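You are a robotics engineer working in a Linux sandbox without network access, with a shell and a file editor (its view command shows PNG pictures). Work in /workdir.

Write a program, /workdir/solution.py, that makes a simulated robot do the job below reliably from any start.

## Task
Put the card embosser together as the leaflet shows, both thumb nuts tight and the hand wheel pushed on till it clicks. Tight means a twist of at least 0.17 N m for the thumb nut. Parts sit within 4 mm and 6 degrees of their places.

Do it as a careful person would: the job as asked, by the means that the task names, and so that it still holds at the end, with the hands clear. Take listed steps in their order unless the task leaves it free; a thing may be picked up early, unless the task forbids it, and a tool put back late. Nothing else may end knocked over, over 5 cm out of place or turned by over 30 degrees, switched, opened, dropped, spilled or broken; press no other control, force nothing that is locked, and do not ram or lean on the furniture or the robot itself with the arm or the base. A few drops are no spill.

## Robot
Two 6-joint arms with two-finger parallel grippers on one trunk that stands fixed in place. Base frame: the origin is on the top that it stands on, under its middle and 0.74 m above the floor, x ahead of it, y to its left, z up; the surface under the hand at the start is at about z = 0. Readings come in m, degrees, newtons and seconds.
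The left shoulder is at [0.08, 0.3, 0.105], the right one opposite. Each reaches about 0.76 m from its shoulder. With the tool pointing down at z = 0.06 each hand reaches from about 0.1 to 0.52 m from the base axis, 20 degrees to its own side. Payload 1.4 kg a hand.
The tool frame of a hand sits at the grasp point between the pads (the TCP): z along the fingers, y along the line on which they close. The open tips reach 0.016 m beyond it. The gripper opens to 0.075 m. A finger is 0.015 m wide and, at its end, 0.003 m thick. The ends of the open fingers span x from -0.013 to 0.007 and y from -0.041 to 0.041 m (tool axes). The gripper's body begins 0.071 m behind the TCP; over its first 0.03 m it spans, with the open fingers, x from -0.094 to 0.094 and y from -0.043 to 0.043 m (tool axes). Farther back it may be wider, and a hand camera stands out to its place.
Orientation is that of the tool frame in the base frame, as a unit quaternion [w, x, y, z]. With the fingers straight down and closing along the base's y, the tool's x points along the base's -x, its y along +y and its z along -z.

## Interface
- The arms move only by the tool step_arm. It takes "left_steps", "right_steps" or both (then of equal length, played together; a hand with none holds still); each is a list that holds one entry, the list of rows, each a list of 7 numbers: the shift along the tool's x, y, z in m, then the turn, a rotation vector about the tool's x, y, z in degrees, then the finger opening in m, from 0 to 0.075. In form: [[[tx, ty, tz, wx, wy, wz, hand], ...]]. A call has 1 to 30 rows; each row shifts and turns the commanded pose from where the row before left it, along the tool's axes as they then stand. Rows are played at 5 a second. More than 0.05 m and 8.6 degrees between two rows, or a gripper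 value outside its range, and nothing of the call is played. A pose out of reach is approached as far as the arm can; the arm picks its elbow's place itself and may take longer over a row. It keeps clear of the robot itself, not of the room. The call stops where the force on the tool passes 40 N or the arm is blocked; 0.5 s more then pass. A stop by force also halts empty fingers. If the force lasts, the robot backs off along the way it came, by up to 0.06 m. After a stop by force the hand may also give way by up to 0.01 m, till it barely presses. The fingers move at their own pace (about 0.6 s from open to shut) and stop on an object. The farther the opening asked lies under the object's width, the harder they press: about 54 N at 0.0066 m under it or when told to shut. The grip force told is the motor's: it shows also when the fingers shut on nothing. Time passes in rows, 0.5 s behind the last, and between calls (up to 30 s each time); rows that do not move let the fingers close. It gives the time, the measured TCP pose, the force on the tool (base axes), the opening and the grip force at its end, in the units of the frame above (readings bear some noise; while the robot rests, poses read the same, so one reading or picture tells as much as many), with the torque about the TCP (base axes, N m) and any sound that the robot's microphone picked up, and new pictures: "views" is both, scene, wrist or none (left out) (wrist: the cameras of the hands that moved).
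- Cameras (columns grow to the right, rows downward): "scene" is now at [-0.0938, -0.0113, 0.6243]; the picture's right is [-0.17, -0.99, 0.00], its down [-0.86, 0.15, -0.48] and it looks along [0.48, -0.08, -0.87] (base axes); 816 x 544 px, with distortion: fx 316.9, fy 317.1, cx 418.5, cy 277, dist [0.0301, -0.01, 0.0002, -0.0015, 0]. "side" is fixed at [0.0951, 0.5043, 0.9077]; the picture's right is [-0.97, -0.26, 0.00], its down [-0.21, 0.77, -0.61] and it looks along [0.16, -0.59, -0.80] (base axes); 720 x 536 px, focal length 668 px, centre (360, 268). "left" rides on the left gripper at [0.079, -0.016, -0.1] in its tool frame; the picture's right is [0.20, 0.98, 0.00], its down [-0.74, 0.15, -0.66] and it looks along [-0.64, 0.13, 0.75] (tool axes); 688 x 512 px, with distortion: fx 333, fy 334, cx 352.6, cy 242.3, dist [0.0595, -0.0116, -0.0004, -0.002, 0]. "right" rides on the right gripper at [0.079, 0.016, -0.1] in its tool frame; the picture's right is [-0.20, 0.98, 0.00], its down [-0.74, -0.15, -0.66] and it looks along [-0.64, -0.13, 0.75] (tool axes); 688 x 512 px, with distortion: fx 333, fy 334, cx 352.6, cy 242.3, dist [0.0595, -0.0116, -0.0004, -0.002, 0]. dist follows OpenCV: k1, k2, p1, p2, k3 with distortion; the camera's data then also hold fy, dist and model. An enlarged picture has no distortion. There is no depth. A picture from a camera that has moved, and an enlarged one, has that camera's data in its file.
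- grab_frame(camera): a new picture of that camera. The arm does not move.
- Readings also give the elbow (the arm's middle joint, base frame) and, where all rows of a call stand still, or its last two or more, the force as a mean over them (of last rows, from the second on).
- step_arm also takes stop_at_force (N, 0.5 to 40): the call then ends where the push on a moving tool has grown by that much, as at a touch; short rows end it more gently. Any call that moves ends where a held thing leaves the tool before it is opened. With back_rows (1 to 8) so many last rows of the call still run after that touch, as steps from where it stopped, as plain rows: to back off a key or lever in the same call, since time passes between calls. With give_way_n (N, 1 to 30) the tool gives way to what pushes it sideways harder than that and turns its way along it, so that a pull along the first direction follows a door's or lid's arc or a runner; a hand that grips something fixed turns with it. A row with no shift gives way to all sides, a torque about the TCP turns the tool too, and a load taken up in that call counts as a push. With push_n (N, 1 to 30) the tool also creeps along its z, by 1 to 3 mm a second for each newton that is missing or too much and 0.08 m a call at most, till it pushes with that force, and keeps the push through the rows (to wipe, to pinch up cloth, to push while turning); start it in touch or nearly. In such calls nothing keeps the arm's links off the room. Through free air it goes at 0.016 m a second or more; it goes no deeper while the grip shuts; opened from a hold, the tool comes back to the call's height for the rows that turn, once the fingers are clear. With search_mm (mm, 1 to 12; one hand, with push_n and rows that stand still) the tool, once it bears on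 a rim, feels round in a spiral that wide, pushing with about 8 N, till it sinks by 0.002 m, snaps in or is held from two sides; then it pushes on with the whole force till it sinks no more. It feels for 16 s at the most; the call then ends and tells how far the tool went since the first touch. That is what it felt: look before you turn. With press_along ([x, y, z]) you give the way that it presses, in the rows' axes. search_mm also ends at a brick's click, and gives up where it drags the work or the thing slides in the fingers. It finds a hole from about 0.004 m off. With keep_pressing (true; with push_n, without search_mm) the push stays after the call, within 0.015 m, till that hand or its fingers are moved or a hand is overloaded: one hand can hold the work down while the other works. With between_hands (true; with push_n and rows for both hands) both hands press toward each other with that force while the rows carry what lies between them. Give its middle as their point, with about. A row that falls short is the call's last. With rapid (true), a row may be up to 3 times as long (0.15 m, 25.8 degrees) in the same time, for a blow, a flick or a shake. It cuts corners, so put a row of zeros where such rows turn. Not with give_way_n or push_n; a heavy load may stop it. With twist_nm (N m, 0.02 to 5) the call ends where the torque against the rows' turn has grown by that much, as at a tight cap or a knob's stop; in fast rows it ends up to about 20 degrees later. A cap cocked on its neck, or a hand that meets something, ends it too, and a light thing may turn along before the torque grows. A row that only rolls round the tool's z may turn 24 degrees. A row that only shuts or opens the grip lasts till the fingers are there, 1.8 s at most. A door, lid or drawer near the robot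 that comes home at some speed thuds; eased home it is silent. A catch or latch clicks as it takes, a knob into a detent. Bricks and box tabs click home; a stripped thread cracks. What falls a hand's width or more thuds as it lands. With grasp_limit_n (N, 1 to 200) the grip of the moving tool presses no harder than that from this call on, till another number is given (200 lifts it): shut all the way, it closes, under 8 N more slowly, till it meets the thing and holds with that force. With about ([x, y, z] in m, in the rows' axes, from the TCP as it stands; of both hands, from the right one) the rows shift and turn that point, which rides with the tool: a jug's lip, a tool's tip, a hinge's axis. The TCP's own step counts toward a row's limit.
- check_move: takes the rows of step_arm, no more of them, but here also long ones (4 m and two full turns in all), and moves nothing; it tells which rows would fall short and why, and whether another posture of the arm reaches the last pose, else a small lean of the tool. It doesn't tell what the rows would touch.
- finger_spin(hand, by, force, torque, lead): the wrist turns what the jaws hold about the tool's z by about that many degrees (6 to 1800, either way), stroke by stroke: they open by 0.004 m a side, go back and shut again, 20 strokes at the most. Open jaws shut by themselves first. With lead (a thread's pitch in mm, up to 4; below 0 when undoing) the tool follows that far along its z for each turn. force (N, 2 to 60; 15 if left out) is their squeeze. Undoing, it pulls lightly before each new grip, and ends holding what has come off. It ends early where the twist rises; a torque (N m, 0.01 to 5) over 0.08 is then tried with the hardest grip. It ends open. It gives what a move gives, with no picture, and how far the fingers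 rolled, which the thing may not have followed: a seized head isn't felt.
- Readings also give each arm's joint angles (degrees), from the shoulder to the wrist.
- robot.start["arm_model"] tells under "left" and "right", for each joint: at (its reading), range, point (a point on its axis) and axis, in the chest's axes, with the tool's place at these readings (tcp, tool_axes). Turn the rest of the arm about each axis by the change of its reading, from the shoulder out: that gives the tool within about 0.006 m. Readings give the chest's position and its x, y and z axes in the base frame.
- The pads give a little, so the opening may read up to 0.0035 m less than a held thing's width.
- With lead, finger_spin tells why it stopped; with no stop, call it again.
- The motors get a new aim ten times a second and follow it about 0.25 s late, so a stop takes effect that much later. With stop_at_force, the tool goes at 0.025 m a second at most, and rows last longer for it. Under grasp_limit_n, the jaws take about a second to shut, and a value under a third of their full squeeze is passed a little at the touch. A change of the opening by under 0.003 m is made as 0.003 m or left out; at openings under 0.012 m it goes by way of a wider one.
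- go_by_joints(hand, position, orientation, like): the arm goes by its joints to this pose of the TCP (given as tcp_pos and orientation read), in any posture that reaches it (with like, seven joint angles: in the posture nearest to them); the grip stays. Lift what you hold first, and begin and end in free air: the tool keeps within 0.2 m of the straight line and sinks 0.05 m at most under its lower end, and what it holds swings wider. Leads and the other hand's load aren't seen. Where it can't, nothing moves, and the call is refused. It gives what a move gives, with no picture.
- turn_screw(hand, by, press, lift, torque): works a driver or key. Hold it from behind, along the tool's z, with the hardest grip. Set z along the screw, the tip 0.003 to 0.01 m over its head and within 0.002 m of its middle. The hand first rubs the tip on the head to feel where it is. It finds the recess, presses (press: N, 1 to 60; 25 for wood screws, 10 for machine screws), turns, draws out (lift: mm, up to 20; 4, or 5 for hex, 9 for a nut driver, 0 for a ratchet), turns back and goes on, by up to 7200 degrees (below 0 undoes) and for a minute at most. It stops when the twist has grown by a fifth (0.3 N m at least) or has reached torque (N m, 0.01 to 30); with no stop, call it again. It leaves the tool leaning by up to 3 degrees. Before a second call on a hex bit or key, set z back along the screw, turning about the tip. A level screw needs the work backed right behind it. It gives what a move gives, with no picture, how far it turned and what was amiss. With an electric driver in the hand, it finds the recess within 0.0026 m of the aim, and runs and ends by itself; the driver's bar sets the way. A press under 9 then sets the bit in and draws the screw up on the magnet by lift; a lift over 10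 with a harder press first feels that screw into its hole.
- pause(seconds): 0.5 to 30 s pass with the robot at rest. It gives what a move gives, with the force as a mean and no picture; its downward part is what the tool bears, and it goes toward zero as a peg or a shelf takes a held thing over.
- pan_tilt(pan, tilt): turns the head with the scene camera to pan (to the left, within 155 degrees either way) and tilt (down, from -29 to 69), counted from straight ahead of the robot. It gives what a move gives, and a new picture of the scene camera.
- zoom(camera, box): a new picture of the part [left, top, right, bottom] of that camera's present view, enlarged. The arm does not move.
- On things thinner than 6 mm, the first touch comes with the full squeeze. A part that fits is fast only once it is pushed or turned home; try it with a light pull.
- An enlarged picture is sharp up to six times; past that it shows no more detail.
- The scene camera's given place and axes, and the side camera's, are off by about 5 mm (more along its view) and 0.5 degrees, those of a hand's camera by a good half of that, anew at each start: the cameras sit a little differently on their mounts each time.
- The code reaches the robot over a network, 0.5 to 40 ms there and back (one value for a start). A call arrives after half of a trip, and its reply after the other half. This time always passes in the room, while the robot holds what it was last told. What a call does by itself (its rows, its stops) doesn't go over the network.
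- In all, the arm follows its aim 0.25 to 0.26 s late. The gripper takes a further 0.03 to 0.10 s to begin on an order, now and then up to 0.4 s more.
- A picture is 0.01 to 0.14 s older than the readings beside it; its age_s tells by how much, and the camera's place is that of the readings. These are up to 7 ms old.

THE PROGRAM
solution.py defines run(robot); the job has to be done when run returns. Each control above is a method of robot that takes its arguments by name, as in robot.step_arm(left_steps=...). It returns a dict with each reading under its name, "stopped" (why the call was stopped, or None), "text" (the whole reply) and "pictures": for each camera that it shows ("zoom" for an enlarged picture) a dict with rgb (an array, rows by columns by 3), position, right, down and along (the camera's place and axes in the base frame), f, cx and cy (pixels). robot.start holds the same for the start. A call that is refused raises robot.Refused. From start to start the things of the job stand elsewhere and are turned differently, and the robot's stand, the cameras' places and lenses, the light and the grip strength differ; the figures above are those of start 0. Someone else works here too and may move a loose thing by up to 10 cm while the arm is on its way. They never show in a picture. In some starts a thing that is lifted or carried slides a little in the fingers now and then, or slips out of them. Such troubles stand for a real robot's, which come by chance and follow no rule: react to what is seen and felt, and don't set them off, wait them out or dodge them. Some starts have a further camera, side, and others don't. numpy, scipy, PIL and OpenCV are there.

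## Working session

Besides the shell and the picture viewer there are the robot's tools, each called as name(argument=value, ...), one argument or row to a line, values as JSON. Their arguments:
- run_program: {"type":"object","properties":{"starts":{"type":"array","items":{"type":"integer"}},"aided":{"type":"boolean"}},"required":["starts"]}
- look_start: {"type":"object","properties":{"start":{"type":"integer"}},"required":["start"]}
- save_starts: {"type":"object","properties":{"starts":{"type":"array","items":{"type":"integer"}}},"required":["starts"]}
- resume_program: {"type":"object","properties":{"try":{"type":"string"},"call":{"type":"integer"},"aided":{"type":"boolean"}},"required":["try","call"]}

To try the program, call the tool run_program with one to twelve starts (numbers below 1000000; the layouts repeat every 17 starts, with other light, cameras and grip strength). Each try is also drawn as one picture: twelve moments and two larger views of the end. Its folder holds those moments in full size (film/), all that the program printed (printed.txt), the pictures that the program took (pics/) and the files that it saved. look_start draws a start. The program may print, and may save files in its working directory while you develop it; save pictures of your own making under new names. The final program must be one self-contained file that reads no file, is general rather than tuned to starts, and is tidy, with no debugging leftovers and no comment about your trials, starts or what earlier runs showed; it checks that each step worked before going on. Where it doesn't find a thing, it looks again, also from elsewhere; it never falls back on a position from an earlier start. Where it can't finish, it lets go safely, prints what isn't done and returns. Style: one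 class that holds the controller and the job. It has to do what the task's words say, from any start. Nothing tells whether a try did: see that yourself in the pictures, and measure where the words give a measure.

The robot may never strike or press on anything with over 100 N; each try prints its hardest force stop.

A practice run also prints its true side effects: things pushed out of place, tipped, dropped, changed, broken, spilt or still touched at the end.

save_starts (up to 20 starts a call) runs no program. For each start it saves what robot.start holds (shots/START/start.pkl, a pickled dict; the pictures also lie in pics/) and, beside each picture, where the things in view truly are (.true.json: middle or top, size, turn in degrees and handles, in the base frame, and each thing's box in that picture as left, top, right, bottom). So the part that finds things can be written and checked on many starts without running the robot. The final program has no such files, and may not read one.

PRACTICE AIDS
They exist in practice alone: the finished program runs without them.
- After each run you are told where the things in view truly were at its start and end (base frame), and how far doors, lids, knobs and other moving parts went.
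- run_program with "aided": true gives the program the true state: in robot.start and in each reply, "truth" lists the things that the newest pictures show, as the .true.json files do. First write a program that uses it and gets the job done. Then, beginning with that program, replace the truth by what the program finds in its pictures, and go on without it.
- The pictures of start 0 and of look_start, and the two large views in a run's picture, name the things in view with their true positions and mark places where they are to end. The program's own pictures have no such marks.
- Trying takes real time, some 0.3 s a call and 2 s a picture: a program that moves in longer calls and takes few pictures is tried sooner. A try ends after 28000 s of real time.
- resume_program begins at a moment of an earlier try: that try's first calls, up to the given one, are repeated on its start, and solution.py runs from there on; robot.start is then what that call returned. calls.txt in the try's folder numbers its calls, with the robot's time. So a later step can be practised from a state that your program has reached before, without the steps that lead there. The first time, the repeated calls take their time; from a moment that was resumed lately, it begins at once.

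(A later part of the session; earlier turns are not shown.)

```bash
cd /workdir && wc -l src/*.py && cat src/c_job.py
```

```text
  434 src/a_lib.py
  152 src/b_arm.py
  687 src/c_job.py
   74 src/z_dev.py
 1347 total


class Assembly:
    """Controls the robot and does the job. A step that fails raises RuntimeError."""

    def __init__(self, robot):
        self.robot, self.reply = robot, robot.start
        self.arm = arm_of(robot.start, 'right')
        self.frame = thing('frame', frame_pieces())
        self.parts = [thing(kind, part_pieces(kind), seat) for kind, seat in STEPS]
        self.room = shape(room_pieces(), 200)
        self.columns = shape([lathe((51, 0), (51, 260), at=self.arm.points[1][:2] / MM, n=12),
                              lathe((55, 0), (55, 600), n=12)], 20)
        self.built, self.level = self.frame, None
        self.hands, self.white, self.held = {}, None, None

    # ------------------------------------------------------------ moving

    def readings(self):
        """The joint readings, sharpened by the finer reading of the TCP."""
        rounded = np.array(self.reply[self.arm.hand + '_joint angles'])[JOINTS] * DEG
        tool, jacobian = chain(self.arm, rounded)
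        lever = jacobian[:3]
        miss = self.reply[self.arm.hand + '_tcp_pos'] - tool[:3, 3]
        return rounded + lever.T @ np.linalg.solve(lever @ lever.T + 0.02 * np.eye(3), miss)

    def tool(self):
        return tool_at(self.arm, self.readings())

    def play(self, path, extra=0.0, **options):
        """Sends the joints along a path of wanted readings, with extra angles on top."""
        arm = self.arm
        rows = []
        for command in np.clip(np.array(path) + extra - arm.sag, arm.limits[0] + DEG, arm.limits[1] - DEG):
            aim = chain(arm, command)[0]
            whole = difference(aim, arm.aim)
            for left in range(int(max(norm(whole[:3]) / 0.048, norm(whole[3:]) / DEG / 8.4)) + 1, 0, -1):
                step = inverse(arm.aim) @ moved(arm.aim, difference(aim, arm.aim) / left)
                row = np.r_[step[:3, 3].round(4), (rotation_vector(step) / DEG).round(2)]
                arm.aim = arm.aim @ pose(rotation(row[3:] * DEG), row[:3])
                rows.append([*row.tolist(), float(arm.opening)])
        arm.goal = path[-1]
        for first in range(0, len(rows), 30):
            self.reply = self.robot.step_arm(**{arm.hand + '_steps': [rows[first:first + 30]]}, **options)
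            if self.reply['stopped'] or 'as far as the arm can' in self.reply['text']:
                arm.goal = self.readings()
                arm.aim = chain(arm, arm.goal)[0]
                return False
        return True

    def follow(self, path, **options):
        """Plays a path, leading each moving joint by what friction holds it back."""
        path = np.array(path)
        speed = np.diff(np.vstack([self.arm.goal, path]), axis=0)
        total = np.abs(speed).sum(0)
        lead = FRICTION * 0.8 * np.sign(speed) * np.minimum(total / (0.6 * DEG), 1)
        return self.play(path, lead, **options)

    def glide(self, target, stride=0.008):
        """Moves the tool along a straight line."""
        start = tool_at(self.arm, self.arm.goal)
        step = difference(target, start)
        count = int(max(norm(step[:3]) / stride, norm(step[3:]) / DEG / 4)) + 1
        path = [readings_for(self.arm, moved(start, step * (i + 1) / count)) for i in range(count)]
        if min(slack(self.arm, readings) for readings in path) < -1.5:
            raise RuntimeError('the way is out of reach')
        self.follow(path)

    def settle(self, goal=None):
        """Shakes the joints out of their friction, ever more gently, so that they rest on goal."""
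        goal = self.arm.goal if goal is None else goal
        swings = np.repeat(np.linspace(1.3, 0.5, 14) * (-1) ** np.arange(14), 2)
        self.play([goal] * 30, np.outer(np.r_[swings, 0, 0], SHAKE))
        self.arm.sag = np.clip(self.arm.sag + 0.7 * (self.readings() - goal), -1.5 * DEG, 1.5 * DEG)

    def set_fingers(self, opening, limit=200):
        self.arm.opening = min(opening, OPEN)
        rows = [[0.0] * 6 + [self.arm.opening]] * 2
        self.reply = self.robot.step_arm(**{self.arm.hand + '_steps': [rows]}, grasp_limit_n=limit)

    def travel(self, target):
        """Takes the tool to the readings target, over whatever stands in between."""
        arm = self.arm
        ends = [tool_at(arm, arm.goal), tool_at(arm, target)]
        need = min(0.018, *[self.clearance(end, arm.opening) - 0.002 for end in ends])
        low = max(end[2, 3] for end in ends)
        for height in np.arange(low, max(low, 0.26) + 0.01, 0.02):
            up, down = [[first] + [raised(arm, end, z) for z in np.linspace(
                end[2, 3], height, int((height - end[2, 3]) / 0.02 + 0.9) + 1)[1:]]
                for first, end in zip((arm.goal, target), ends)]
            if any(readings is None for readings in up + down):
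                continue
            over = [tool_at(arm, readings) for readings in between(arm, up[-1], down[-1])]
            short = len(over) <= 3
            if all((short or self.lowest(tool) > 0.07) and self.clearance(tool, arm.opening) > need for tool in over):
                stops = up + down[::-1]
                self.follow([step for a, b in zip(stops, stops[1:]) for step in between(arm, a, b)])
                return
        raise RuntimeError('there is no clear way')

    # ------------------------------------------------------------ room to move

    def hand(self, opening):
        key = round(opening / MM)
        if key not in self.hands:
            self.hands[key] = shape(hand_pieces(key * MM), 3)
        return self.hands[key]

    def standing(self, without=None):
        """The models and poses of the things whose places are known."""
        return [(item.coarse, item.pose) for item in [self.frame] + self.parts
                if item.pose is not None and item is not self.held and item is not without]

    def carried(self, tool, opening):
        load = [(self.held.coarse, tool @ self.held.grip)] if self.held else []
        return [(self.hand(opening), tool)] + load

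    def lowest(self, tool):
        return min(apply(at, model.probes)[:, 2].min() for model, at in self.carried(tool, self.arm.opening))

    def surroundings(self):
        room = [] if self.frame.pose is None else [(self.room, self.frame.pose)]
        return [(self.columns, np.eye(4))] + room

    def clearance(self, tool, opening, loaded=True, without=None):
        movers = self.carried(tool, opening)[:2 if loaded else 1]
        least = 0.02
        for mover in movers:
            for obstacle in self.standing(without) + self.surroundings():
                least = gap_between(*mover, *obstacle, least)
        return least

    def ease(self, tools, opening, without=None):
        """How comfortably the empty hand takes these poses, in degrees or mm to spare."""
        least = 4.0
        for tool in tools:
            least = min(least, slack(self.arm, readings_for(self.arm, tool)))
            if least < 0:
                return least
        return min(least, *[self.clearance(tool, opening, False, without) / MM for tool in tools])

    # ------------------------------------------------------------ seeing

    def look(self, points=None):
        """A picture from the wrist camera, enlarged to take in the points."""
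        lens = self.arm.lens
        middle, half = lens.size / 2, lens.size / 2
        lens.eye = self.tool() @ self.arm.mount
        if points is not None:
            pixels = np.clip(project(lens, np.array(points)), 0, lens.size)
            half = half * np.clip((np.ptp(pixels, axis=0) / lens.size).max() * 1.1, 0.25, 1)
            middle = np.clip((pixels.min(0) + pixels.max(0)) / 2, half, lens.size - half)
        corners = np.r_[middle - half, middle + half].round().astype(int).tolist()
        shot = self.robot.zoom(camera=self.arm.hand, box=corners)['pictures']['zoom']
        return picture(shot, lens.eye, self.white)

    def around(self, item, margin):
        """Points that span a thing and a margin in mm round it."""
        at = item.pose if item is not self.held else self.tool() @ item.grip
        return (apply(at, item.coarse.probes)[:, None] + np.vstack([np.eye(3), -np.eye(3)]) * margin * MM).reshape(-1, 3)

    def blockers(self, item):
        """What may hide a thing from the camera."""
        hand = self.carried(self.tool(), self.reply[self.arm.hand + '_opening'])
        return hand[:1 if item is self.held else 2] + self.standing(item)

    def measure(self, pic, item, at, firmness, reach=12, across=Z, expected=None):
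        """Fits a thing that should lie within reach mm of a pose. None if it isn't there."""
        blockers = self.blockers(self.frame if item is self.built else item)
        pixels = reach * MM * pic.f / norm(apply(at, item.model.middle) - pic.eye[:3, 3])
        colour = item.kind if item.kind != 'frame' else None
        guess = slide(pic, colour, item.model, at, pixels, blockers, 2 if pixels < 50 else 4, across)
        best = max((fit(pic, item.model, start, firmness, blockers, at if expected is None else expected)
                    for start in (at, guess.pose)), key=lambda found: found.match)
        best.colour = colour_share(pic, item.kind, item.model, best.pose, blockers)
        return best if best.match > 0.6 and (best.colour > 0.5 or not colour) else None

    def search(self, pic, item, attitudes, step=0.04):
        """Looks for a thing all over the picture's part of the work area."""
        blockers = self.blockers(item)
        colour = cv2.integral(painted(pic, item.kind))
        level = 4 if item.model.radius > 0.04 else 2
        guesses = []
        for x in np.arange(0.12, 0.56, step):
            for y in np.arange(-0.48, 0.2, step):
                spot = apply(pose(place=(x, y, 0)) @ attitudes[0], item.model.middle)
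                pixel, scale = project(pic, spot), pic.f / norm(spot - pic.eye[:3, 3])
                (left, top), (right, bottom) = np.clip(
                    [pixel - step * scale, pixel + step * scale], 0, pic.size).astype(int)
                area = colour[bottom, right] - colour[top, right] - colour[bottom, left] + colour[top, left]
                if in_picture(pic, pixel) and area > (0.01 * scale) ** 2:
                    reach = 16 * np.ceil(0.65 * step * scale / 16)
                    guesses += [slide(pic, item.kind, item.coarse, pose(place=(x, y, 0)) @ attitude, reach,
                                      blockers[:1], level) for attitude in attitudes]
        guesses = [guess for guess in guesses if guess.share > 0.4 and self.vacant(item, guess.pose)]
        guesses.sort(key=lambda guess: -guess.score * min(guess.share + 0.3, 1))
        fits = [self.measure(pic, item, guess.pose, belief((10, 10, 4), (2, 2, 8)), 4) for guess in guesses[:8]]
        fits = [found for found in fits if found and found.match > 0.7 and found.colour > 0.7 and found.share > 0.45]
        return max(fits, key=lambda found: found.match + 0.1 * found.share, default=None)

    def vacant(self, item, at):
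        """Whether a thing could lie there: in the room and not within another."""
        if self.frame.pose is None:
            return True
        middle = apply(at, item.model.middle)
        x, y, _ = apply(inverse(self.frame.pose), middle)
        return x < 0.16 and y > -0.44 and all(
            norm(apply(other.pose, other.model.middle) - middle) > 0.016 for other in self.parts
            if other is not item and other is not self.held and other.pose is not None)

    def view_of(self, point, yaw, height=0.17):
        """Readings from which the camera has the point well in view."""
        hinge = unit(np.cross(point - self.arm.points[0], Z))
        sight = self.arm.mount[:3, :3] @ (0, -0.36, 1)
        for lean in range(0, 60, 3):
            axes = (turn(hinge, lean) @ turn(Z, yaw) @ turn(Y, 180))[:3, :3]
            eye, way = axes @ self.arm.mount[:3, 3], axes @ sight
            tool = pose(axes, point - eye - way * (point[2] - eye[2] - height) / way[2])
            readings = readings_for(self.arm, tool)
            if slack(self.arm, readings) > 0 and self.clearance(tool, self.arm.opening) > 0.008:
                return readings
        return None

    def see_frame(self, pic, reach=10, firmness=belief(4, 0.7)):
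        """Brings the frame's pose, and that of the parts in it, up to date."""
        expected = pose(self.level, self.frame.pose[:3, 3]) if self.level is not None else self.frame.pose
        found = self.measure(pic, self.built, self.frame.pose, firmness, reach, pic.eye[:3, 2], expected)
        if found:
            self.frame.pose = found.pose
            for part in self.parts:
                if part.fitted is not None:
                    part.pose = found.pose @ part.fitted
        return found

    def take_landmark(self, part):
        """Measures a fitted part well, so that it can stand in for the frame where that is hidden."""
        self.built = self.frame
        self.travel(self.view_of(apply(self.frame.pose, np.array([-15, 0, 70]) * MM), -15, 0.13))
        pic = self.look()
        self.see_frame(pic)
        found = self.measure(pic, part, part.pose, belief((2, 2, 1), (0.5, 0.5, 2)), 4)
        print('  landmark',self.robot.n,found and ('%.2f'%found.match,fmt(inverse(self.seated(part))@found.pose)))#DEV
        if found:
            part.fitted = inverse(self.frame.pose) @ found.pose
        self.built = thing('frame', frame_pieces() + [
            placed(piece, other.fitted) for other in self.parts if other.kind in LANDMARKS and other.fitted is not None
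            for piece in part_pieces(other.kind)])

    # ------------------------------------------------------------ getting to know the place

    def align_camera(self, pic):
        """Finds how the camera really sits, from where the fingers show."""
        outline, tool = finger_outline(self.reply[self.arm.hand + '_opening']), self.tool()
        guess = slide(pic, None, outline, tool, 24, across=pic.eye[:3, 2])
        found = fit(pic, outline, guess.pose, belief(5, 0.15), expected=tool)
        return inverse(found.pose) @ pic.eye if found.match > 0.85 else None

    def find_frame(self):
        for point, yaw in (((0.33, -0.04, 0.03), -60), ((0.36, -0.08, 0.03), 10), ((0.33, 0.06, 0.03), 40),
                           ((0.33, -0.2, 0.03), -60)):
            self.travel(self.view_of(np.array(point), yaw, 0.2))
            pic = self.look()
            self.white = pic.white
            found = self.search(pic, self.frame, [turn(Z, angle) for angle in (0, -7, 7, -14, 14)], 0.05)
            if found:
                self.frame.pose = found.pose
                return
        raise RuntimeError("the frame isn't to be seen")

    def calibrate(self):
        """Views the frame, which stands level on the table, from several sides, and works out
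        the camera's mount and the errors of the joint readings from that."""
        arm, views, mounts = self.arm, [], []
< truncated lines 280-386 >
...          at = tool @ turn(Y, swing, np.array([0, 0, 0.008])) @ part.grip
            found = self.measure(pic, part, at, firmness, 10, pic.eye[:3, 2])
            if found and found.match > 0.7:
                part.grip = inverse(tool) @ found.pose
                return found
        return None

    def holding(self):
        width = KINDS[self.held.kind].width
        return width - 0.005 < self.reply[self.arm.hand + '_opening'] < width + 0.003

    def rise(self, millimetres):
        start = tool_at(self.arm, self.arm.goal)
        heights = start[2, 3] + np.linspace(0, millimetres, int(millimetres / 8) + 2)[1:] * MM
        self.follow([readings for readings in (raised(self.arm, start, z) for z in heights) if readings is not None])

    def take(self, part, plan):
        """Picks the part up by the planned grip. False if it doesn't lie where it was seen."""
        kind = KINDS[part.kind]
        part.pose = planned = part.pose @ plan.twin
        self.arm.opening = kind.spread[0]
        tool = part.pose @ plan.tool
        self.travel(raised(self.arm, tool, tool[2, 3] + 0.05))
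        if not self.see_lying(part, 25, 15):
            part.pose = None
            return False
        change = difference(part.pose, planned)
        if norm(change[:3]) > 0.012 or norm(change[3:]) > 6 * DEG:
            return False
        self.glide(shift(0, 0, 30) @ part.pose @ plan.tool)
        self.glide(shift(0, 0, 3) @ part.pose @ plan.tool)
        for _ in range(3):
            if not self.see_lying(part, 15, 8):
                part.pose = None
                self.rise(50)
                return False
            miss = difference(part.pose @ plan.tool, self.tool())
            print('  grasp miss',miss[:3]/MM,miss[3:]/DEG)#DEV
            if norm(miss[:3]) < 0.0015 and norm(miss[3:]) < 2 * DEG:
                break
            self.settle(readings_for(self.arm, part.pose @ plan.tool))
        self.set_fingers(kind.width - 0.008)
        self.held, part.grip = part, inverse(self.tool()) @ part.pose
        self.arm.empty_sag = self.arm.sag.copy()
        print('  gripped',self.reply['right_opening'],self.reply['right_gripper_force'])#DEV
        if not self.holding():
            self.let_go(kind.spread[0], 50)
            return False
        self.rise(30)
        return True

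    def let_go(self, opening, rise):
        part = self.held
        part.pose, self.held = self.tool() @ part.grip, None
        self.arm.goal = self.readings()
        self.play([self.arm.goal])
        self.set_fingers(opening)
        self.arm.sag = self.arm.empty_sag
        self.rise(rise)

    # ------------------------------------------------------------ putting a part in

    def sunk(self, readings, millimetres):
        """The readings after the shoulder alone has lowered the tool: at the frame's
        height that is straight down, and friction holds the other joints still."""
        return readings - np.eye(6)[1] * millimetres * MM / chain(self.arm, readings)[1][2, 1]

    def see_both(self, part):
        """Measures the held part and the frame in one picture."""
        pic = self.look(self.around(part, 35) if part.kind.endswith('block') else None)
        if part.kind == 'thumb nut':
            self.see_frame(pic)
            pic = self.look(self.around(part, 20))
        if not self.holding() or not self.see_grip(pic):
            raise RuntimeError(f'the {part.kind} has left the fingers')
        if part.kind != 'thumb nut':
            self.see_frame(pic)
        return pic

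    def astray(self, part, at, back):
        """How far, along the frame's axes, the part's leading points are off their way in."""
        probes = part.coarse.probes
        lead = probes @ part.twin[:3, :3].T @ KINDS[part.kind].way
        front = probes[lead < lead.min() + MM]
        off = (apply(at, front) - apply(self.seated(part, back), front)) @ self.frame.pose[:3, :3]
        return off[np.abs(off).argmax(0), range(3)]

    def line_up(self, part, gap=5.0):
        """Brings the held part to rest gap mm before its way in."""
        kind = KINDS[part.kind]
        for attempt in range(10):
            touch = readings_for(self.arm, self.seated(part, kind.entry) @ inverse(part.grip))
            goal = self.sunk(touch, -gap)
            if attempt == 0:
                self.follow(between(self.arm, self.arm.goal, goal, 0.008))
            self.settle(goal)
            self.see_both(part)
            height = (inverse(self.seated(part, kind.entry)) @ self.tool() @ part.grip)[2, 3] / MM
            off = self.astray(part, tool_at(self.arm, self.sunk(self.readings(), height)) @ part.grip, kind.entry)
            print('  line up',self.robot.n,'height %.1f'%height,'off',off/MM,'joints',(self.readings()-goal)/DEG,'grip',fmt(part.grip))#DEV
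            if (np.abs(off) < kind.play * (1 + attempt / 10)).all():
                break
        return height

    def before_seat(self, part):
        """How many mm the held part still has to go."""
        return (inverse(self.seated(part)) @ self.tool() @ part.grip)[:3, 3] @ part.twin[:3, :3].T @ KINDS[part.kind].way / MM

    def work_to(self, target, shake=1.0):
        """Takes the tool straight to a pose, shaking the joints so that the part finds its way."""
        start = tool_at(self.arm, self.arm.goal)
        step = difference(target, start)
        count = 2 * int(norm(step[:3]) / 0.008) + 4
        shares = np.minimum(np.arange(1, count + 5) / count, 1)
        path = np.repeat([readings_for(self.arm, moved(start, step * share)) for share in shares], 2, axis=0)
        swings = np.repeat(np.r_[[shake] * count, 0.9, 0.7, 0.5, 0] * (-1) ** np.arange(count + 4), 2)
        self.play(path, np.outer(swings, SHAKE))

    def work_in(self, part, back, shake=1.0):
        self.work_to(self.seated(part, back) @ inverse(part.grip), shake)

    def sink(self, part, millimetres, enough):
        """Lowers the held part by the shoulder alone, ever more firmly, until it is enough mm before its seat."""
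        goal = self.sunk(self.arm.goal, millimetres)
        for lead in (1.2, 1.8, 2.4):
            self.play([goal] * 3, np.eye(6)[1] * FRICTION * lead)
            print('  sunk',lead,'in %.1f'%(KINDS[part.kind].entry-self.before_seat(part)))#DEV
            if self.before_seat(part) < enough:
                return

    def gauge(self, nut):
        """Sets the held nut's flat on the tip of the stud, to learn how far off the camera it is."""
        entry = KINDS[nut.kind].entry
        tool = self.seated(nut, entry + 6) @ inverse(nut.grip) @ shift(0, 7, 0)
        self.glide(tool)
        self.settle()
        self.sink(nut, 11, 0)
        sight = apply(self.tool() @ nut.grip, nut.model.middle) - self.see_both(nut).eye[:3, 3]
        print('  gauge',self.before_seat(nut)-entry,fmt(inverse(self.frame.pose@nut.seat)@self.tool()@nut.grip))#DEV
        correction = pose(place=sight / sight[2] * (entry - self.before_seat(nut)) * MM)
        nut.gauged = nut.grip = inverse(self.tool()) @ correction @ self.tool() @ nut.grip
        self.rise(12)

    def enter(self, part):
        """Lines the held part up and starts it on its way in. False if it stays out."""
        kind = KINDS[part.kind]
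        if part.kind == 'thumb nut':
            self.gauge(part)
        height = self.line_up(part)
        self.sink(part, height + 7, kind.entry - 4)
        for shake in (1.2, 1.7):
            if self.before_seat(part) < kind.entry - 4:
                break
            self.work_in(part, kind.entry - 10, shake)
            print('  shaken',shake,'in %.1f'%(kind.entry-self.before_seat(part)))#DEV
        self.see_both(part)
        print('  seen in %.1f'%(kind.entry-self.before_seat(part)))#DEV
        return self.before_seat(part) < kind.entry - 3

    def insert(self, part):
        kind = KINDS[part.kind]
        tool = self.seated(part, kind.entry + 22) @ inverse(part.grip)
        self.travel(raised(self.arm, tool, tool[2, 3]))
        self.settle()
        self.see_both(part)
        for _ in range(4):
            if self.enter(part):
                break
            self.rise(12)
        else:
            raise RuntimeError(f"the {part.kind} won't go in")
        self.work_in(part, kind.short or -4)
        print('  down %.1f'%self.before_seat(part),self.reply['right_contact_force'])#DEV
        self.see_frame(self.look())
        print('  seen %.1f'%self.before_seat(part))#DEV
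        self.let_go(kind.spread[1], kind.entry + 25)
        part.fitted = inverse(self.frame.pose) @ self.seated(part)
        pic = self.look(self.around(part, 50))
        self.see_frame(pic)
        found = self.measure(pic, part, part.pose, belief(3, 3), 5)
        print('  placed',found and fmt(inverse(self.seated(part))@found.pose))#DEV

    def stroke_for(self, nut):
        """The tool's poses, from the seated nut, through the widest clockwise stroke."""
        x, y, _ = apply(inverse(self.frame.pose), self.arm.points[0]) - nut.seat[:3, 3]
        outward = np.arctan2(-y, -x) / DEG
        for half in (60, 45, 30, 20):
            for tilt in (10, 15, 20, 25):
                tools = [self.frame.pose @ nut.seat @ grasp(outward + yaw, tilt, (0, 0, 9.5), 3.5)
                         for yaw in np.arange(half, -half - 1, -5)]
                if self.ease([shift(0, 0, 7) @ tool for tool in tools[::2]], KINDS[nut.kind].spread[1], nut) > 1:
                    print('  stroke',half,tilt)#DEV
                    return [inverse(self.frame.pose @ nut.seat) @ tool for tool in tools]
        raise RuntimeError("the thumb nut can't be turned")

    def height_of(self, nut, guess):
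        """Measures how many mm the nut stands above its seat. None if it isn't on its stud."""
        pic = self.look(self.around(nut, 45))
        self.see_frame(pic)
        found = self.measure(pic, nut, self.seated(nut, guess), belief((0.3, 0.3, 3), 0.5), 3)
        return found and (inverse(self.seated(nut)) @ found.pose)[2, 3] / MM

    def tighten(self, nut, height):
        """Turns the nut down its stud, stroke by stroke, until it twice withstands the torque."""
        spread, stroke, firm = KINDS[nut.kind].spread[1], self.stroke_for(nut), 0

        def path():
            return [readings_for(self.arm, self.seated(nut, height, np.eye(4)) @ tool) for tool in stroke]

        self.arm.opening = spread
        above = shift(0, 0, 25) @ tool_at(self.arm, path()[0])
        self.travel(raised(self.arm, above, above[2, 3]))
        self.see_frame(self.look())
        self.follow(between(self.arm, self.arm.goal, path()[0], 0.008))
        for count in range(70):
            self.settle(path()[0])
            if count % 4 == 0:
                seen = self.height_of(nut, height)
                print('  stroke',count,'height %.1f'%height,seen)#DEV
                height = height if seen is None else seen
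            self.set_fingers(0.0, 32)
            start = self.tool()
            stopped = not self.follow(path()[1:], twist_nm=0.25)
            turned = -difference(self.tool(), start)[5] / DEG
            if stopped: print('  stopped after %.0f'%turned,self.reply['right_moment'])#DEV
            firm = firm + 1 if stopped else 0
            height = max(height - turned / 360, 0)
            self.set_fingers(spread)
            if firm == 2:
                break
            self.follow(path()[:round(turned / 5)][::-2] + path()[:1])
        print('  final',self.height_of(nut,0))#DEV
        self.rise(30)

    def free_spots(self, part):
        """Poses in which the part could stand where fitted parts have lain."""
        for other in self.parts:
            if other.fitted is not None and other.model.radius > 0.04:
                for along in (0, 20, -20):
                    x, y, z = apply(other.lay, Y * along * MM)
                    height = z + (KINDS[part.kind].rest[0] - KINDS[other.kind].rest[0]) * MM
                    spot = pose(self.frame.pose[:3, :3], (x, y, height))
                    if all(gap_between(part.coarse, spot, *obstacle) > 0.012 for obstacle in self.standing(part)):
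                        yield spot

    def restage(self, part):
        """Moves the part to where it can be gripped as its seat needs."""
        best = Record(score=-99.0)
        for spot in self.free_spots(part):
            onward = self.choose_grip(part, spot, lambda grip: self.ease_seated(part, grip))
            if onward.score > best.score:
                plan = self.choose_grip(part, part.pose, lambda grip: self.ease_lying(part, spot, grip))
                if min(plan.score, onward.score) > best.score:
                    best = Record(score=min(plan.score, onward.score), plan=plan, spot=spot @ plan.twin_there)
            if best.score > 1:
                break
        print('  stage',best.score,best.plan.ease,fmt(best.plan.tool@turn(Y,180)),fmt(best.spot))#DEV
        if best.score < -8:
            raise RuntimeError(f"the {part.kind} is out of reach")
        if self.take(part, best.plan):
            self.put_down(part, best.spot)

    def put_down(self, part, spot):
        tool = shift(0, 0, 25) @ spot @ inverse(part.grip)
        self.travel(raised(self.arm, tool, tool[2, 3]))
        self.see_grip(self.look(self.around(part, 25)))
        self.work_to(shift(0, 0, -5) @ spot @ inverse(part.grip))
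        self.let_go(KINDS[part.kind].spread[0], 40)

    def plan_for(self, part):
        """The best grip for a part, for which a like part that lies better may stand in."""
        options = [(self.choose_grip(other, other.pose, lambda grip: self.ease_seated(part, grip)), other)
                   for other in self.parts if other.kind == part.kind and other.fitted is None and other.pose is not None]
        plan, other = max(options, key=lambda option: option[0].score)
        part.pose, other.pose = other.pose, part.pose
        return plan

    def fit_part(self, part):
        for _ in range(6):
            if part.pose is None:
                self.survey([part])
            plan = self.plan_for(part)
            print('  plan',part.kind,'ease %.1f'%plan.ease,fmt(plan.tool@turn(Y,180)),fmt(part.pose))#DEV
            part.twin, part.lay = plan.twin_there, part.pose
            if plan.ease < 0:
                self.restage(part)
            elif self.take(part, plan):
                self.insert(part)
                if part.kind == 'thumb nut':
                    self.tighten(part, 6)
                    self.take_landmark(self.parts[7])
                elif part.kind in LANDMARKS:
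                    self.take_landmark(part)
                return

    def run(self):
        if self.frame.pose is None:#DEV
            self.find_frame()
            self.calibrate()
            self.survey(self.parts)
        for part in self.parts[:10]:
            if part.fitted is None:
                self.mark(part.kind)#DEV
                self.fit_part(part)


def run(robot):
    Assembly(robot).run()
```

```bash
cd /workdir && cat src/b_arm.py src/z_dev.py; cat mk.sh res.sh ed.py; cat dev/x2.py dev/off.py
```

```text
# ---------------------------------------------------------------- the arm

JOINTS = [0, 1, 3, 4, 5, 6]
FRICTION = np.array([0.55, 1.1, 1.3, 1.1, 0.9, 0.7]) * DEG  # lag at which a joint starts to slide
SHAKE = FRICTION * (1, 1, -1, 1, 1, 1)
TIP = 15.7  # from the TCP to the fingers' ends
OPEN = 0.075


def arm_of(start, hand):
    """The arm's chain and state. offset leads from joint readings to true angles, sag from
    a command to the readings at rest, goal holds the readings wanted, aim the commanded pose."""
    model, chest = start['arm_model'][hand], np.array(start['chest position'])
    shot = start['pictures'][hand]
    w, x, y, z = start[hand + '_orientation']
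    read = pose(Rotation.from_quat([x, y, z, w]).as_matrix(), start[hand + '_tcp_pos'])
    camera = Rotation.from_matrix(np.c_[shot['right'], shot['down'], shot['along']]).as_matrix()
    return Record(
        hand=hand, zero=np.array(model['at'])[JOINTS] * DEG, limits=np.array(model['range'])[JOINTS].T * DEG,
        points=np.array(model['point'])[JOINTS] + chest, axes=unit(np.array(model['axis'])[JOINTS]),
        home=pose(Rotation.from_matrix(np.transpose(model['tool_axes'])).as_matrix(), model['tcp'] + chest),
        mount=inverse(read) @ pose(camera, shot['position']),
        lens=Record(f=shot['f'], centre=np.array([shot['cx'], shot['cy']]), size=np.array(shot['rgb'].shape[1::-1])),
        offset=np.zeros(6), sag=np.zeros(6), goal=np.array(start[hand + '_joint angles'])[JOINTS] * DEG,
        aim=read, opening=start[hand + '_opening'])


def chain(arm, angles):
    """The tool's pose and its Jacobian."""
    axes, place, lines_ = np.eye(3), np.zeros(3), []
    for axis, point, angle in zip(arm.axes, arm.points, angles - arm.zero):
        lines_.append((axes @ axis, axes @ point + place))
        axes = axes @ rotation(axis * angle)
        place = lines_[-1][1] - axes @ point
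    tool = pose(axes, place) @ arm.home
    along, through = np.array(lines_).transpose(1, 0, 2)
    return tool, np.vstack([np.cross(along, tool[:3, 3] - through).T, along.T])


def tool_at(arm, readings):
    return chain(arm, readings + arm.offset)[0]


def readings_for(arm, target):
    """The joint readings at which the tool truly has this pose, or None."""
    x, y = target[:2, 3] - arm.points[0][:2]
    angles = arm.zero.copy()
    angles[0] = np.arctan2(y, x)
    angles[5] = (angles[0] - np.arctan2(-target[0, 1], target[1, 1]) + np.pi) % (2 * np.pi) - np.pi
    for _ in range(25):
        tool, jacobian = chain(arm, angles)
        error = difference(target, tool)
        if np.abs(error).max() < 1e-5:
            return angles - arm.offset
        step = np.linalg.solve(jacobian.T @ jacobian + 1e-6 * np.eye(6), jacobian.T @ error)
        angles += step * min(1, 0.5 / np.abs(step).max())
    return None


def slack(arm, readings):
    """Degrees between the joints and their limits, beyond what shaking them takes."""
    if readings is None:
        return -99.0
    return min((readings - arm.limits[0]).min(), (arm.limits[1] - readings).min()) / DEG - 2.5


def raised(arm, tool, height):
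    """Readings for the tool at another height, leaning outward as far as the wrist needs."""
    tool = pose(tool[:3, :3], [*tool[:2, 3], height])
    hinge = unit(np.cross(tool[:3, 3] - arm.points[0], Z))
    for lean in range(0, 60, 3):
        readings = readings_for(arm, turn(hinge, lean, tool[:3, 3]) @ tool)
        if slack(arm, readings) > 0:
            return readings
    return None


def between(arm, start, end, stride=0.025, swing=7.0):
    """Readings in even steps from start, which is left out, to end."""
    step = difference(tool_at(arm, end), tool_at(arm, start))
    count = max(norm(step[:3]) / stride, norm(step[3:]) / DEG / swing, np.abs(end - start).max() / DEG / swing)
    return list(np.linspace(start, end, int(count) + 2)[1:])


def grasp(yaw, tilt, anchor, depth):
    """A tool pose from above whose fingers reach depth past the anchor."""
    return shift(anchor) @ turn(Z, yaw) @ turn(Y, 180 - tilt) @ shift(0, 0, depth - TIP)


# ---------------------------------------------------------------- the parts

def part_kind(width, spread, rest, entry, play, grips, twins, short=0.0, way=Z):
    """Sizes in mm. width lies between the fingers and spread is their opening before and after
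    the grip. rest lists the heights at which the part lies. It first meets the frame entry from
    its seat, along way, may then be off by play (along the frame's axes), and is let go short of
    the seat. twins are the turns that leave it looking the same."""
    return Record(width=width * MM, spread=np.array(spread) * MM, rest=rest, entry=entry, way=way, short=short,
                  play=np.array(play) * MM, twins=twins,
                  grips=[Record(tool=grasp(*grip), cost=cost) for *grip, cost in sorted(grips, key=lambda g: g[-1])])


def across(height, depth, places, yaws=(90,)):
    return [(yaw, tilt, (0, y, height), depth, abs(tilt - 10) / 12 + abs(y) / 10)
            for yaw in yaws for tilt in range(-10, 31, 5) for y in places]


def upright(height, depth):
    return [(0, tilt, (0, 0, height), depth, abs(tilt - 10) / 12) for tilt in range(-25, 31, 5)]


HALF_TURNS = [turn(Z, 0), turn(Z, 180)]
ROLLS = [turn(Y, angle) for angle in (0, 10, -10)]
KINDS = {
    'feed table': part_kind(44, (66, 56), [4], 8, (1, 1, 9), across(46.5, 9, (0, -10)), HALF_TURNS),
    'rubber roller': part_kind(32, (50, 42), [20], 62, (1.5, 1.5, 9), across(0, 8, (0, -8, -16, 8), (90, -90)), ROLLS),
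    'bearing block': part_kind(19.4, (38, 30), [4], 50, (1, 0.3, 9), upright(15.5, 4.5), HALF_TURNS, 3),
    'fluted roller': part_kind(32, (50, 44), [20], 30, (1.5, 1.5, 9), across(0, 8, (0, -8)),
                               [roll @ half for roll in ROLLS for half in HALF_TURNS]),
    'pressure block': part_kind(19.4, (38, 30), [4], 18, (1, 0.3, 9), upright(14, 4), HALF_TURNS, 3),
    'bridge plate': part_kind(52, (72, 66), [13, 2], 19, (0.6, 0.6, 9), across(4, 6, (0, -10)), HALF_TURNS),
    'thumb nut': part_kind(24, (42, 36), [4], 11.5, (0.5, 0.5, 9), upright(9.5, 4),
                           [turn(Z, angle) for angle in sorted(range(-180, 180, 15), key=abs)], 3),
    'hand wheel': part_kind(51, (70, 64), [30], 18, (0.8, 9, 0.8),
                            [(yaw, tilt, (0, 0, 0), 8, 0) for yaw in (90, -90) for tilt in range(-40, 41, 8)],
                            [turn(Y, angle) for angle in (0, 15, -15, 30, -30, 45, -45)], way=Y),
}

# The leaflet's steps: each part and its seat in the frame.
STEPS = [
    ('feed table', (-54, 0, 12)),
    ('rubber roller', (0, 0, 44)),
    ('bearing block', (0, -60, 50)), ('bearing block', (0, 60, 50)),
    ('fluted roller', (0, 0, 76)),
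    ('pressure block', (0, -60, 82)), ('pressure block', (0, 60, 82)),
    ('bridge plate', (0, 0, 100)),
    ('thumb nut', (-17, -60, 108)), ('thumb nut', (17, 60, 108)),
    ('hand wheel', (0, 81, 44)),
]
LANDMARKS = ('feed table', 'bridge plate')


def thing(kind, pieces, seat=(0, 0, 0)):
    return Record(kind=kind, model=shape(pieces), coarse=shape(pieces, 3), seat=shift(seat), pose=None,
                  grip=None, fitted=None, lay=None, gauged=None, twin=np.eye(4))


def room_pieces():
    """What the hand keeps clear of, from the frame: table, leaflets and the wall at the right."""
    return [box(-600, 600, -700, 700, -60, 6), box(-600, 600, -700, -435, 0, 600),
            prism([(0, 158), (0, 500), (400, 500), (400, 460)], -500, 700, axis=1)]


# ================= development harness =================
import pickle,time,os,traceback
np.set_printoptions(precision=2,suppress=True,linewidth=200)
def fmt(T): return '%s %s'%((T[:3,3]/MM).round(1),(rotation_vector(T)/DEG).round(1))
class Proxy:
    def __init__(s,r,n=0): s.r=r;s.start=r.start;s.n=n;s.Refused=r.Refused;s.t=0
    def __getattr__(s,k):
        def f(**kw):
            s.n+=1;r=getattr(s.r,k)(**kw);s.t=r.get('t',s.t)
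            lines=[l for l in r['text'].split('\n') if not l.startswith(('left_','right_','t:','chest','head','right joints','left joints'))]
            if k!='zoom' and (r.get('stopped') or [l for l in lines if l.strip()]): print('  !',s.n,k,r.get('stopped'),' | '.join(lines)[:400])
            if k=='zoom': s.shot=r['pictures']['zoom']
            if 'truth' in r: s.truth=r['truth']
            return r
        return f
class Dev(Assembly):
    def look(s,*a,**k):
        pic=super().look(*a,**k);pic.n=s.robot.n;pic.items=[];s.flush();s.pic=pic;pic.rgb=s.robot.shot['rgb'];pic.blk=s.carried(s.tool(),s.reply[s.arm.hand+'_opening'])[:1]
        pic.state=pickle.dumps(s.state(True));pic.shot=s.robot.shot
        return pic
    def flush(s):
        pic=getattr(s,'pic',None)
        if pic is None: return
        im=pic.rgb[:,:,::-1].copy()
        for sh,T,ok,blk in pic.items:
            k,_=visible(pic,sh,T,blk)
            for u,v in project(pic,apply(T,sh.points[k])): cv2.circle(im,(int(u*16),int(v*16)),7,(0,255,0) if ok else (0,0,255),-1,cv2.LINE_AA,4)
        cv2.imwrite('o%03d.jpg'%pic.n,im,[1,92]);s.pic=None
        pickle.dump((cv2.imencode('.png',pic.rgb)[1],{k:v for k,v in pic.shot.items() if k!='rgb'},pic.state),open('p%03d.pkl'%pic.n,'wb'))
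    def measure(s,pic,item,at,*a,**k):
        f=super().measure(pic,item,at,*a,**k)
        if not getattr(s,'quiet',0):
            pic.items.append((item.model,f.pose if f else at,bool(f),s.blockers(s.frame if item is s.built else item)))
            if VERBOSE or not f: print('   see',pic.n,item.kind,'NONE' if not f else 'match %.2f colour %.2f share %.2f  moved %s %s'%(f.match,f.colour,f.share,((apply(f.pose,item.model.middle)-apply(at,item.model.middle))/MM).round(1),(difference(f.pose,at)[3:]/DEG).round(1)))
        return f
    def search(s,pic,item,*a,**k):
        t=time.time();s.quiet=1;f=super().search(pic,item,*a,**k);s.quiet=0
        if f: pic.items.append((item.model,f.pose,True,s.blockers(item)))
        print('   search',pic.n,item.kind,'%.1fs'%(time.time()-t),f and 'match %.2f colour %.2f share %.2f %s'%(f.match,f.colour,f.share,fmt(f.pose)))
        return f
    def calibrate(s):
        m=s.arm.mount.copy();super().calibrate();print('offset',s.arm.offset/DEG,'mount',fmt(inverse(m)@s.arm.mount),'frame',fmt(s.frame.pose))
    def state(s,light=True):
        strip=lambda p:{k:v for k,v in vars(p).items() if k not in('model','coarse','seat')}
        d={k:v for k,v in vars(s).items() if k not in('robot','built','frame','parts','room','columns','hands','held','pic','reply')}
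        return dict(d=d,frame=strip(s.frame),parts=[strip(p) for p in s.parts],held=[i for i,p in enumerate(s.parts) if p is s.held],n=s.robot.n,reply={k:v for k,v in s.reply.items() if k not in('pictures','truth')})
    def mark(s,name):
        pickle.dump(s.state(),open('s%03d.pkl'%s.robot.n,'wb'));print('== call',s.robot.n,'t %.0f'%s.robot.t,'real %.0f'%(time.time()-T00),name)
    def restore(s,S):
        vars(s).update(S['d']);vars(s.frame).update(S['frame']);s.reply=S['reply']
        for p,d in zip(s.parts,S['parts']): vars(p).update({k:v for k,v in d.items() if k!='seat'})
        s.held=s.parts[S['held'][0]] if S['held'] else None
        s.built=thing('frame',frame_pieces()+[placed(q,o.fitted) for o in s.parts if o.kind in LANDMARKS and o.fitted is not None for q in part_pieces(o.kind)])
def revive(S,robot=None):
    start=pickle.load(open('/workdir/shots/1/start.pkl','rb'))
    job=Dev(Record(start=start,n=S['n'],t=0));job.restore(S)
    if robot: job.robot=Proxy(robot,S['n'])
    return job
VERBOSE=0;RESUME=None;T00=time.time()
def run(robot):
    global T00;T00=time.time()
    job=revive(pickle.load(open(RESUME,'rb')),robot) if RESUME else Dev(Proxy(robot))
    try: main(job)
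    except Exception: print(traceback.format_exc()[-1500:])
    job.flush();job.mark('end')
def main(job): job.run()
def peek(job,point,name,cam='scene',half=60):
    r=job.robot.r;job.robot.n+=2
    d=r.grab_frame(camera=cam)['pictures'][cam]
    loc=np.array([d['right'],d['down'],d['along']])@(point-d['position']);u,v=loc[:2]/loc[2]*d['f']+(d['cx'],d['cy'])
    z=r.zoom(camera=cam,box=[int(u-half),int(v-half*.7),int(u+half),int(v+half*.7)])['pictures']['zoom']
    cv2.imwrite(name+'.jpg',z['rgb'][:,:,::-1]);pickle.dump(z,open(name+'.pkl','wb'))
#!/bin/sh
# mk.sh [extra.py]: development build; mk.sh final: the program alone
cd /workdir/src
if [ "$1" = final ]; then cat a_lib.py b_arm.py c_job.py > ../solution.py; else cat a_lib.py b_arm.py c_job.py z_dev.py $1 > ../solution.py; fi
python3 -m py_compile ../solution.py
#!/bin/sh
# res.sh RUN CALL [extra.py]
cd /workdir/src
printf "RESUME='/workdir/runs/$1/s%03d.pkl'\n" $2 > /tmp/res.py
[ -n "$3" ] && cat $3 >> /tmp/res.py
../mk.sh /tmp/res.py
class Ed:
    def __init__(s,p): s.p='/workdir/src/'+p;s.s=open(s.p).read()
    def sub(s,a,b):
        assert a in s.s,a
        s.s=s.s.replace(a,b);s.save()
    def span(s,a,b,new):
        i=s.s.index(a);j=s.s.index(b,i) if b else len(s.s);s.s=s.s[:i]+new+s.s[j:];s.save()
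    def save(s): open(s.p,'w').write(s.s)
A,B,C,Zd=Ed('a_lib.py'),Ed('b_arm.py'),Ed('c_job.py'),Ed('z_dev.py')
def main(job):
    part=job.parts[8];job.held=None;part.fitted=part.seat.copy();part.pose=job.seated(part);job.rise(30)
    for p in job.parts: p.gauged=None
    job.level=turn(Z,rotation_vector(job.frame.pose)[2]/DEG)[:3,:3]
    job.take_landmark(job.parts[0]);job.take_landmark(job.parts[7])
    job.run()
exec(open('/workdir/solution.py').read());exec(open('/workdir/dev/dbg2.py').read())
def load(run,n):
    png,shot,state=pickle.load(open(f'/workdir/runs/{run}/p{n:03d}.pkl','rb'))
    job=revive(pickle.loads(state));shot['rgb']=cv2.imdecode(png,1)
    pic=picture(shot,job.tool()@job.arm.mount,job.white);pic.n=n;pic.items=[];pic.rgb=shot['rgb']
    return job,pic
```

```bash
cd /workdir && sed -n 275,392p src/c_job.py
```

```text
                                  (-10, -60, -10, 0.17)):
            target = self.view_of(apply(self.frame.pose, np.array([x, y, 40]) * MM), yaw, height)
            if target is None:
                continue
            self.travel(target)
            pic = self.look()
            mounts.append(self.align_camera(pic))
            if self.see_frame(pic, 25, belief(15, 5)):
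                views.append((self.readings(), inverse(self.frame.pose) @ pic.eye))
        mounts = [difference(mount, arm.mount) for mount in mounts if mount is not None]
        if len(views) < 2 or not mounts:
            raise RuntimeError("the camera can't be calibrated")
        arm.mount = moved(arm.mount, np.median(mounts, axis=0))
        start = pose(place=self.frame.pose[:3, 3] * (1, 1, 0))

        def misses(x):
            frame = moved(start, np.r_[x[6:9], 0, 0, x[9]])
            errors = [difference(frame @ eye, chain(arm, readings + x[:6])[0] @ arm.mount) for readings, eye in views]
            return np.r_[(errors / np.repeat([1.2 * MM, 0.3 * DEG], 3)).ravel(),
                         x[:6] / (np.array([1, 1, 1, 1.5, 2, 3]) * DEG), x[8] / MM]

        x = least_squares(misses, np.zeros(10), x_scale=0.01).x
        print((misses(x)[:-7].reshape(-1,6)*np.repeat([1.2,.3],3)).round(1))#DEV
        arm.offset, self.frame.pose = x[:6], moved(start, np.r_[x[6:9], 0, 0, x[9]])
        self.level = self.frame.pose[:3, :3]

    def attitudes(self, part):
        """The ways in which a part may lie."""
        step, span = {'thumb nut': (1, 0.5), 'rubber roller': (6, 360), 'hand wheel': (12, 180)}.get(
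            part.kind, (6 if part.model.radius > 0.04 else 15, 180))
        return [shift(0, 0, height) @ turn(Z, yaw) for height in KINDS[part.kind].rest
                for yaw in np.arange(0, span, step)]

    def survey(self, wanted):
        """Looks over the work area, view by view, until the wanted parts are found."""
        self.set_fingers(0.0)
        for x, y, yaw in ((-30, -180, -75), (-50, -290, -75), (60, -230, -20), (-110, -250, -60),
                          (-20, -230, 60), (-90, -60, -50), (0, 80, 50), (70, -60, 20)):
            target = self.view_of(apply(self.frame.pose, np.array([x, y, 15]) * MM), yaw)
            if target is None:
                continue
            self.travel(target)
            pic = self.look()
            for part in sorted(self.parts, key=lambda part: -part.model.radius):
                if part.pose is None:
                    found = self.search(pic, part, self.attitudes(part))
                    part.pose = found and found.pose
            if all(part.pose is not None for part in wanted):
                return

    # ------------------------------------------------------------ choosing a grip

    def seated(self, part, back=0.0, twin=None):
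        """The part's pose at its seat, or back mm before it."""
        twin = part.twin if twin is None else twin
        return self.frame.pose @ shift(KINDS[part.kind].way * back) @ part.seat @ twin

    def best_twin(self, part, tools_for, opening, without=None):
        """The easiest of the part's like-looking turns, as (ease, twin)."""
        best = (-99.0, None)
        for index, twin in enumerate(KINDS[part.kind].twins):
            if best[0] < 3.5 - 0.1 * index:
                ease = self.ease(tools_for(twin), opening, without) - 0.1 * index
                best = max(best, (ease, twin), key=lambda option: option[0])
        return best

    def ease_lying(self, part, at, grip):
        return self.best_twin(part, lambda twin: [shift(0, 0, up) @ at @ twin @ grip for up in (0, 14, 30)],
                              KINDS[part.kind].spread[0], part)

    def ease_seated(self, part, grip):
        kind = KINDS[part.kind]
        return self.best_twin(part, lambda twin: [self.seated(part, back, twin) @ grip for back in (
            kind.entry + 12, kind.short, kind.entry / 2)], kind.spread[1], part)

    def choose_grip(self, part, at, ease_there):
        """The grip that suits both the part lying at a pose and the place where it goes."""
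        best = Record(score=-99.0, ease=-99.0)
        for grip in KINDS[part.kind].grips:
            if best.score >= 4 - grip.cost:
                break
            here, twin = self.ease_lying(part, at, grip.tool)
            if here - grip.cost > best.score:
                there, twin_there = ease_there(grip.tool)
                if min(here, there) - grip.cost > best.score:
                    best = Record(score=min(here, there) - grip.cost, ease=min(here, there), tool=grip.tool,
                                  twin=twin, twin_there=twin_there)
        return best

    # ------------------------------------------------------------ taking a part

    def see_lying(self, part, margin, reach):
        pic = self.look(self.around(part, margin))
        found = self.measure(pic, part, part.pose, belief((8, 8, 3), (1, 1, 8)), reach)
        if found:
            part.pose = found.pose
        return found

    def see_grip(self, pic):
        """Finds how the held part lies in the fingers now."""
        part, tool = self.held, self.tool()
        firmness = belief((5, 1.5, 5), (3, 10, 3), tool)
        if part.gauged is not None:
            firmness = belief((3, 3, 0.02), 0.2, pic.eye)
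        for swing in (0, 12, -12, 25, -25):
            at = tool @ turn(Y, swing, np.array([0, 0, 0.008])) @ part.grip
            found = self.measure(pic, part, at, firmness, 10, pic.eye[:3, 2])
            if found and found.match > 0.7:
                part.grip = inverse(tool) @ found.pose
                return found
        return None

    def holding(self):
        width = KINDS[self.held.kind].width
        return width - 0.005 < self.reply[self.arm.hand + '_opening'] < width + 0.003

    def rise(self, millimetres):
        start = tool_at(self.arm, self.arm.goal)
```

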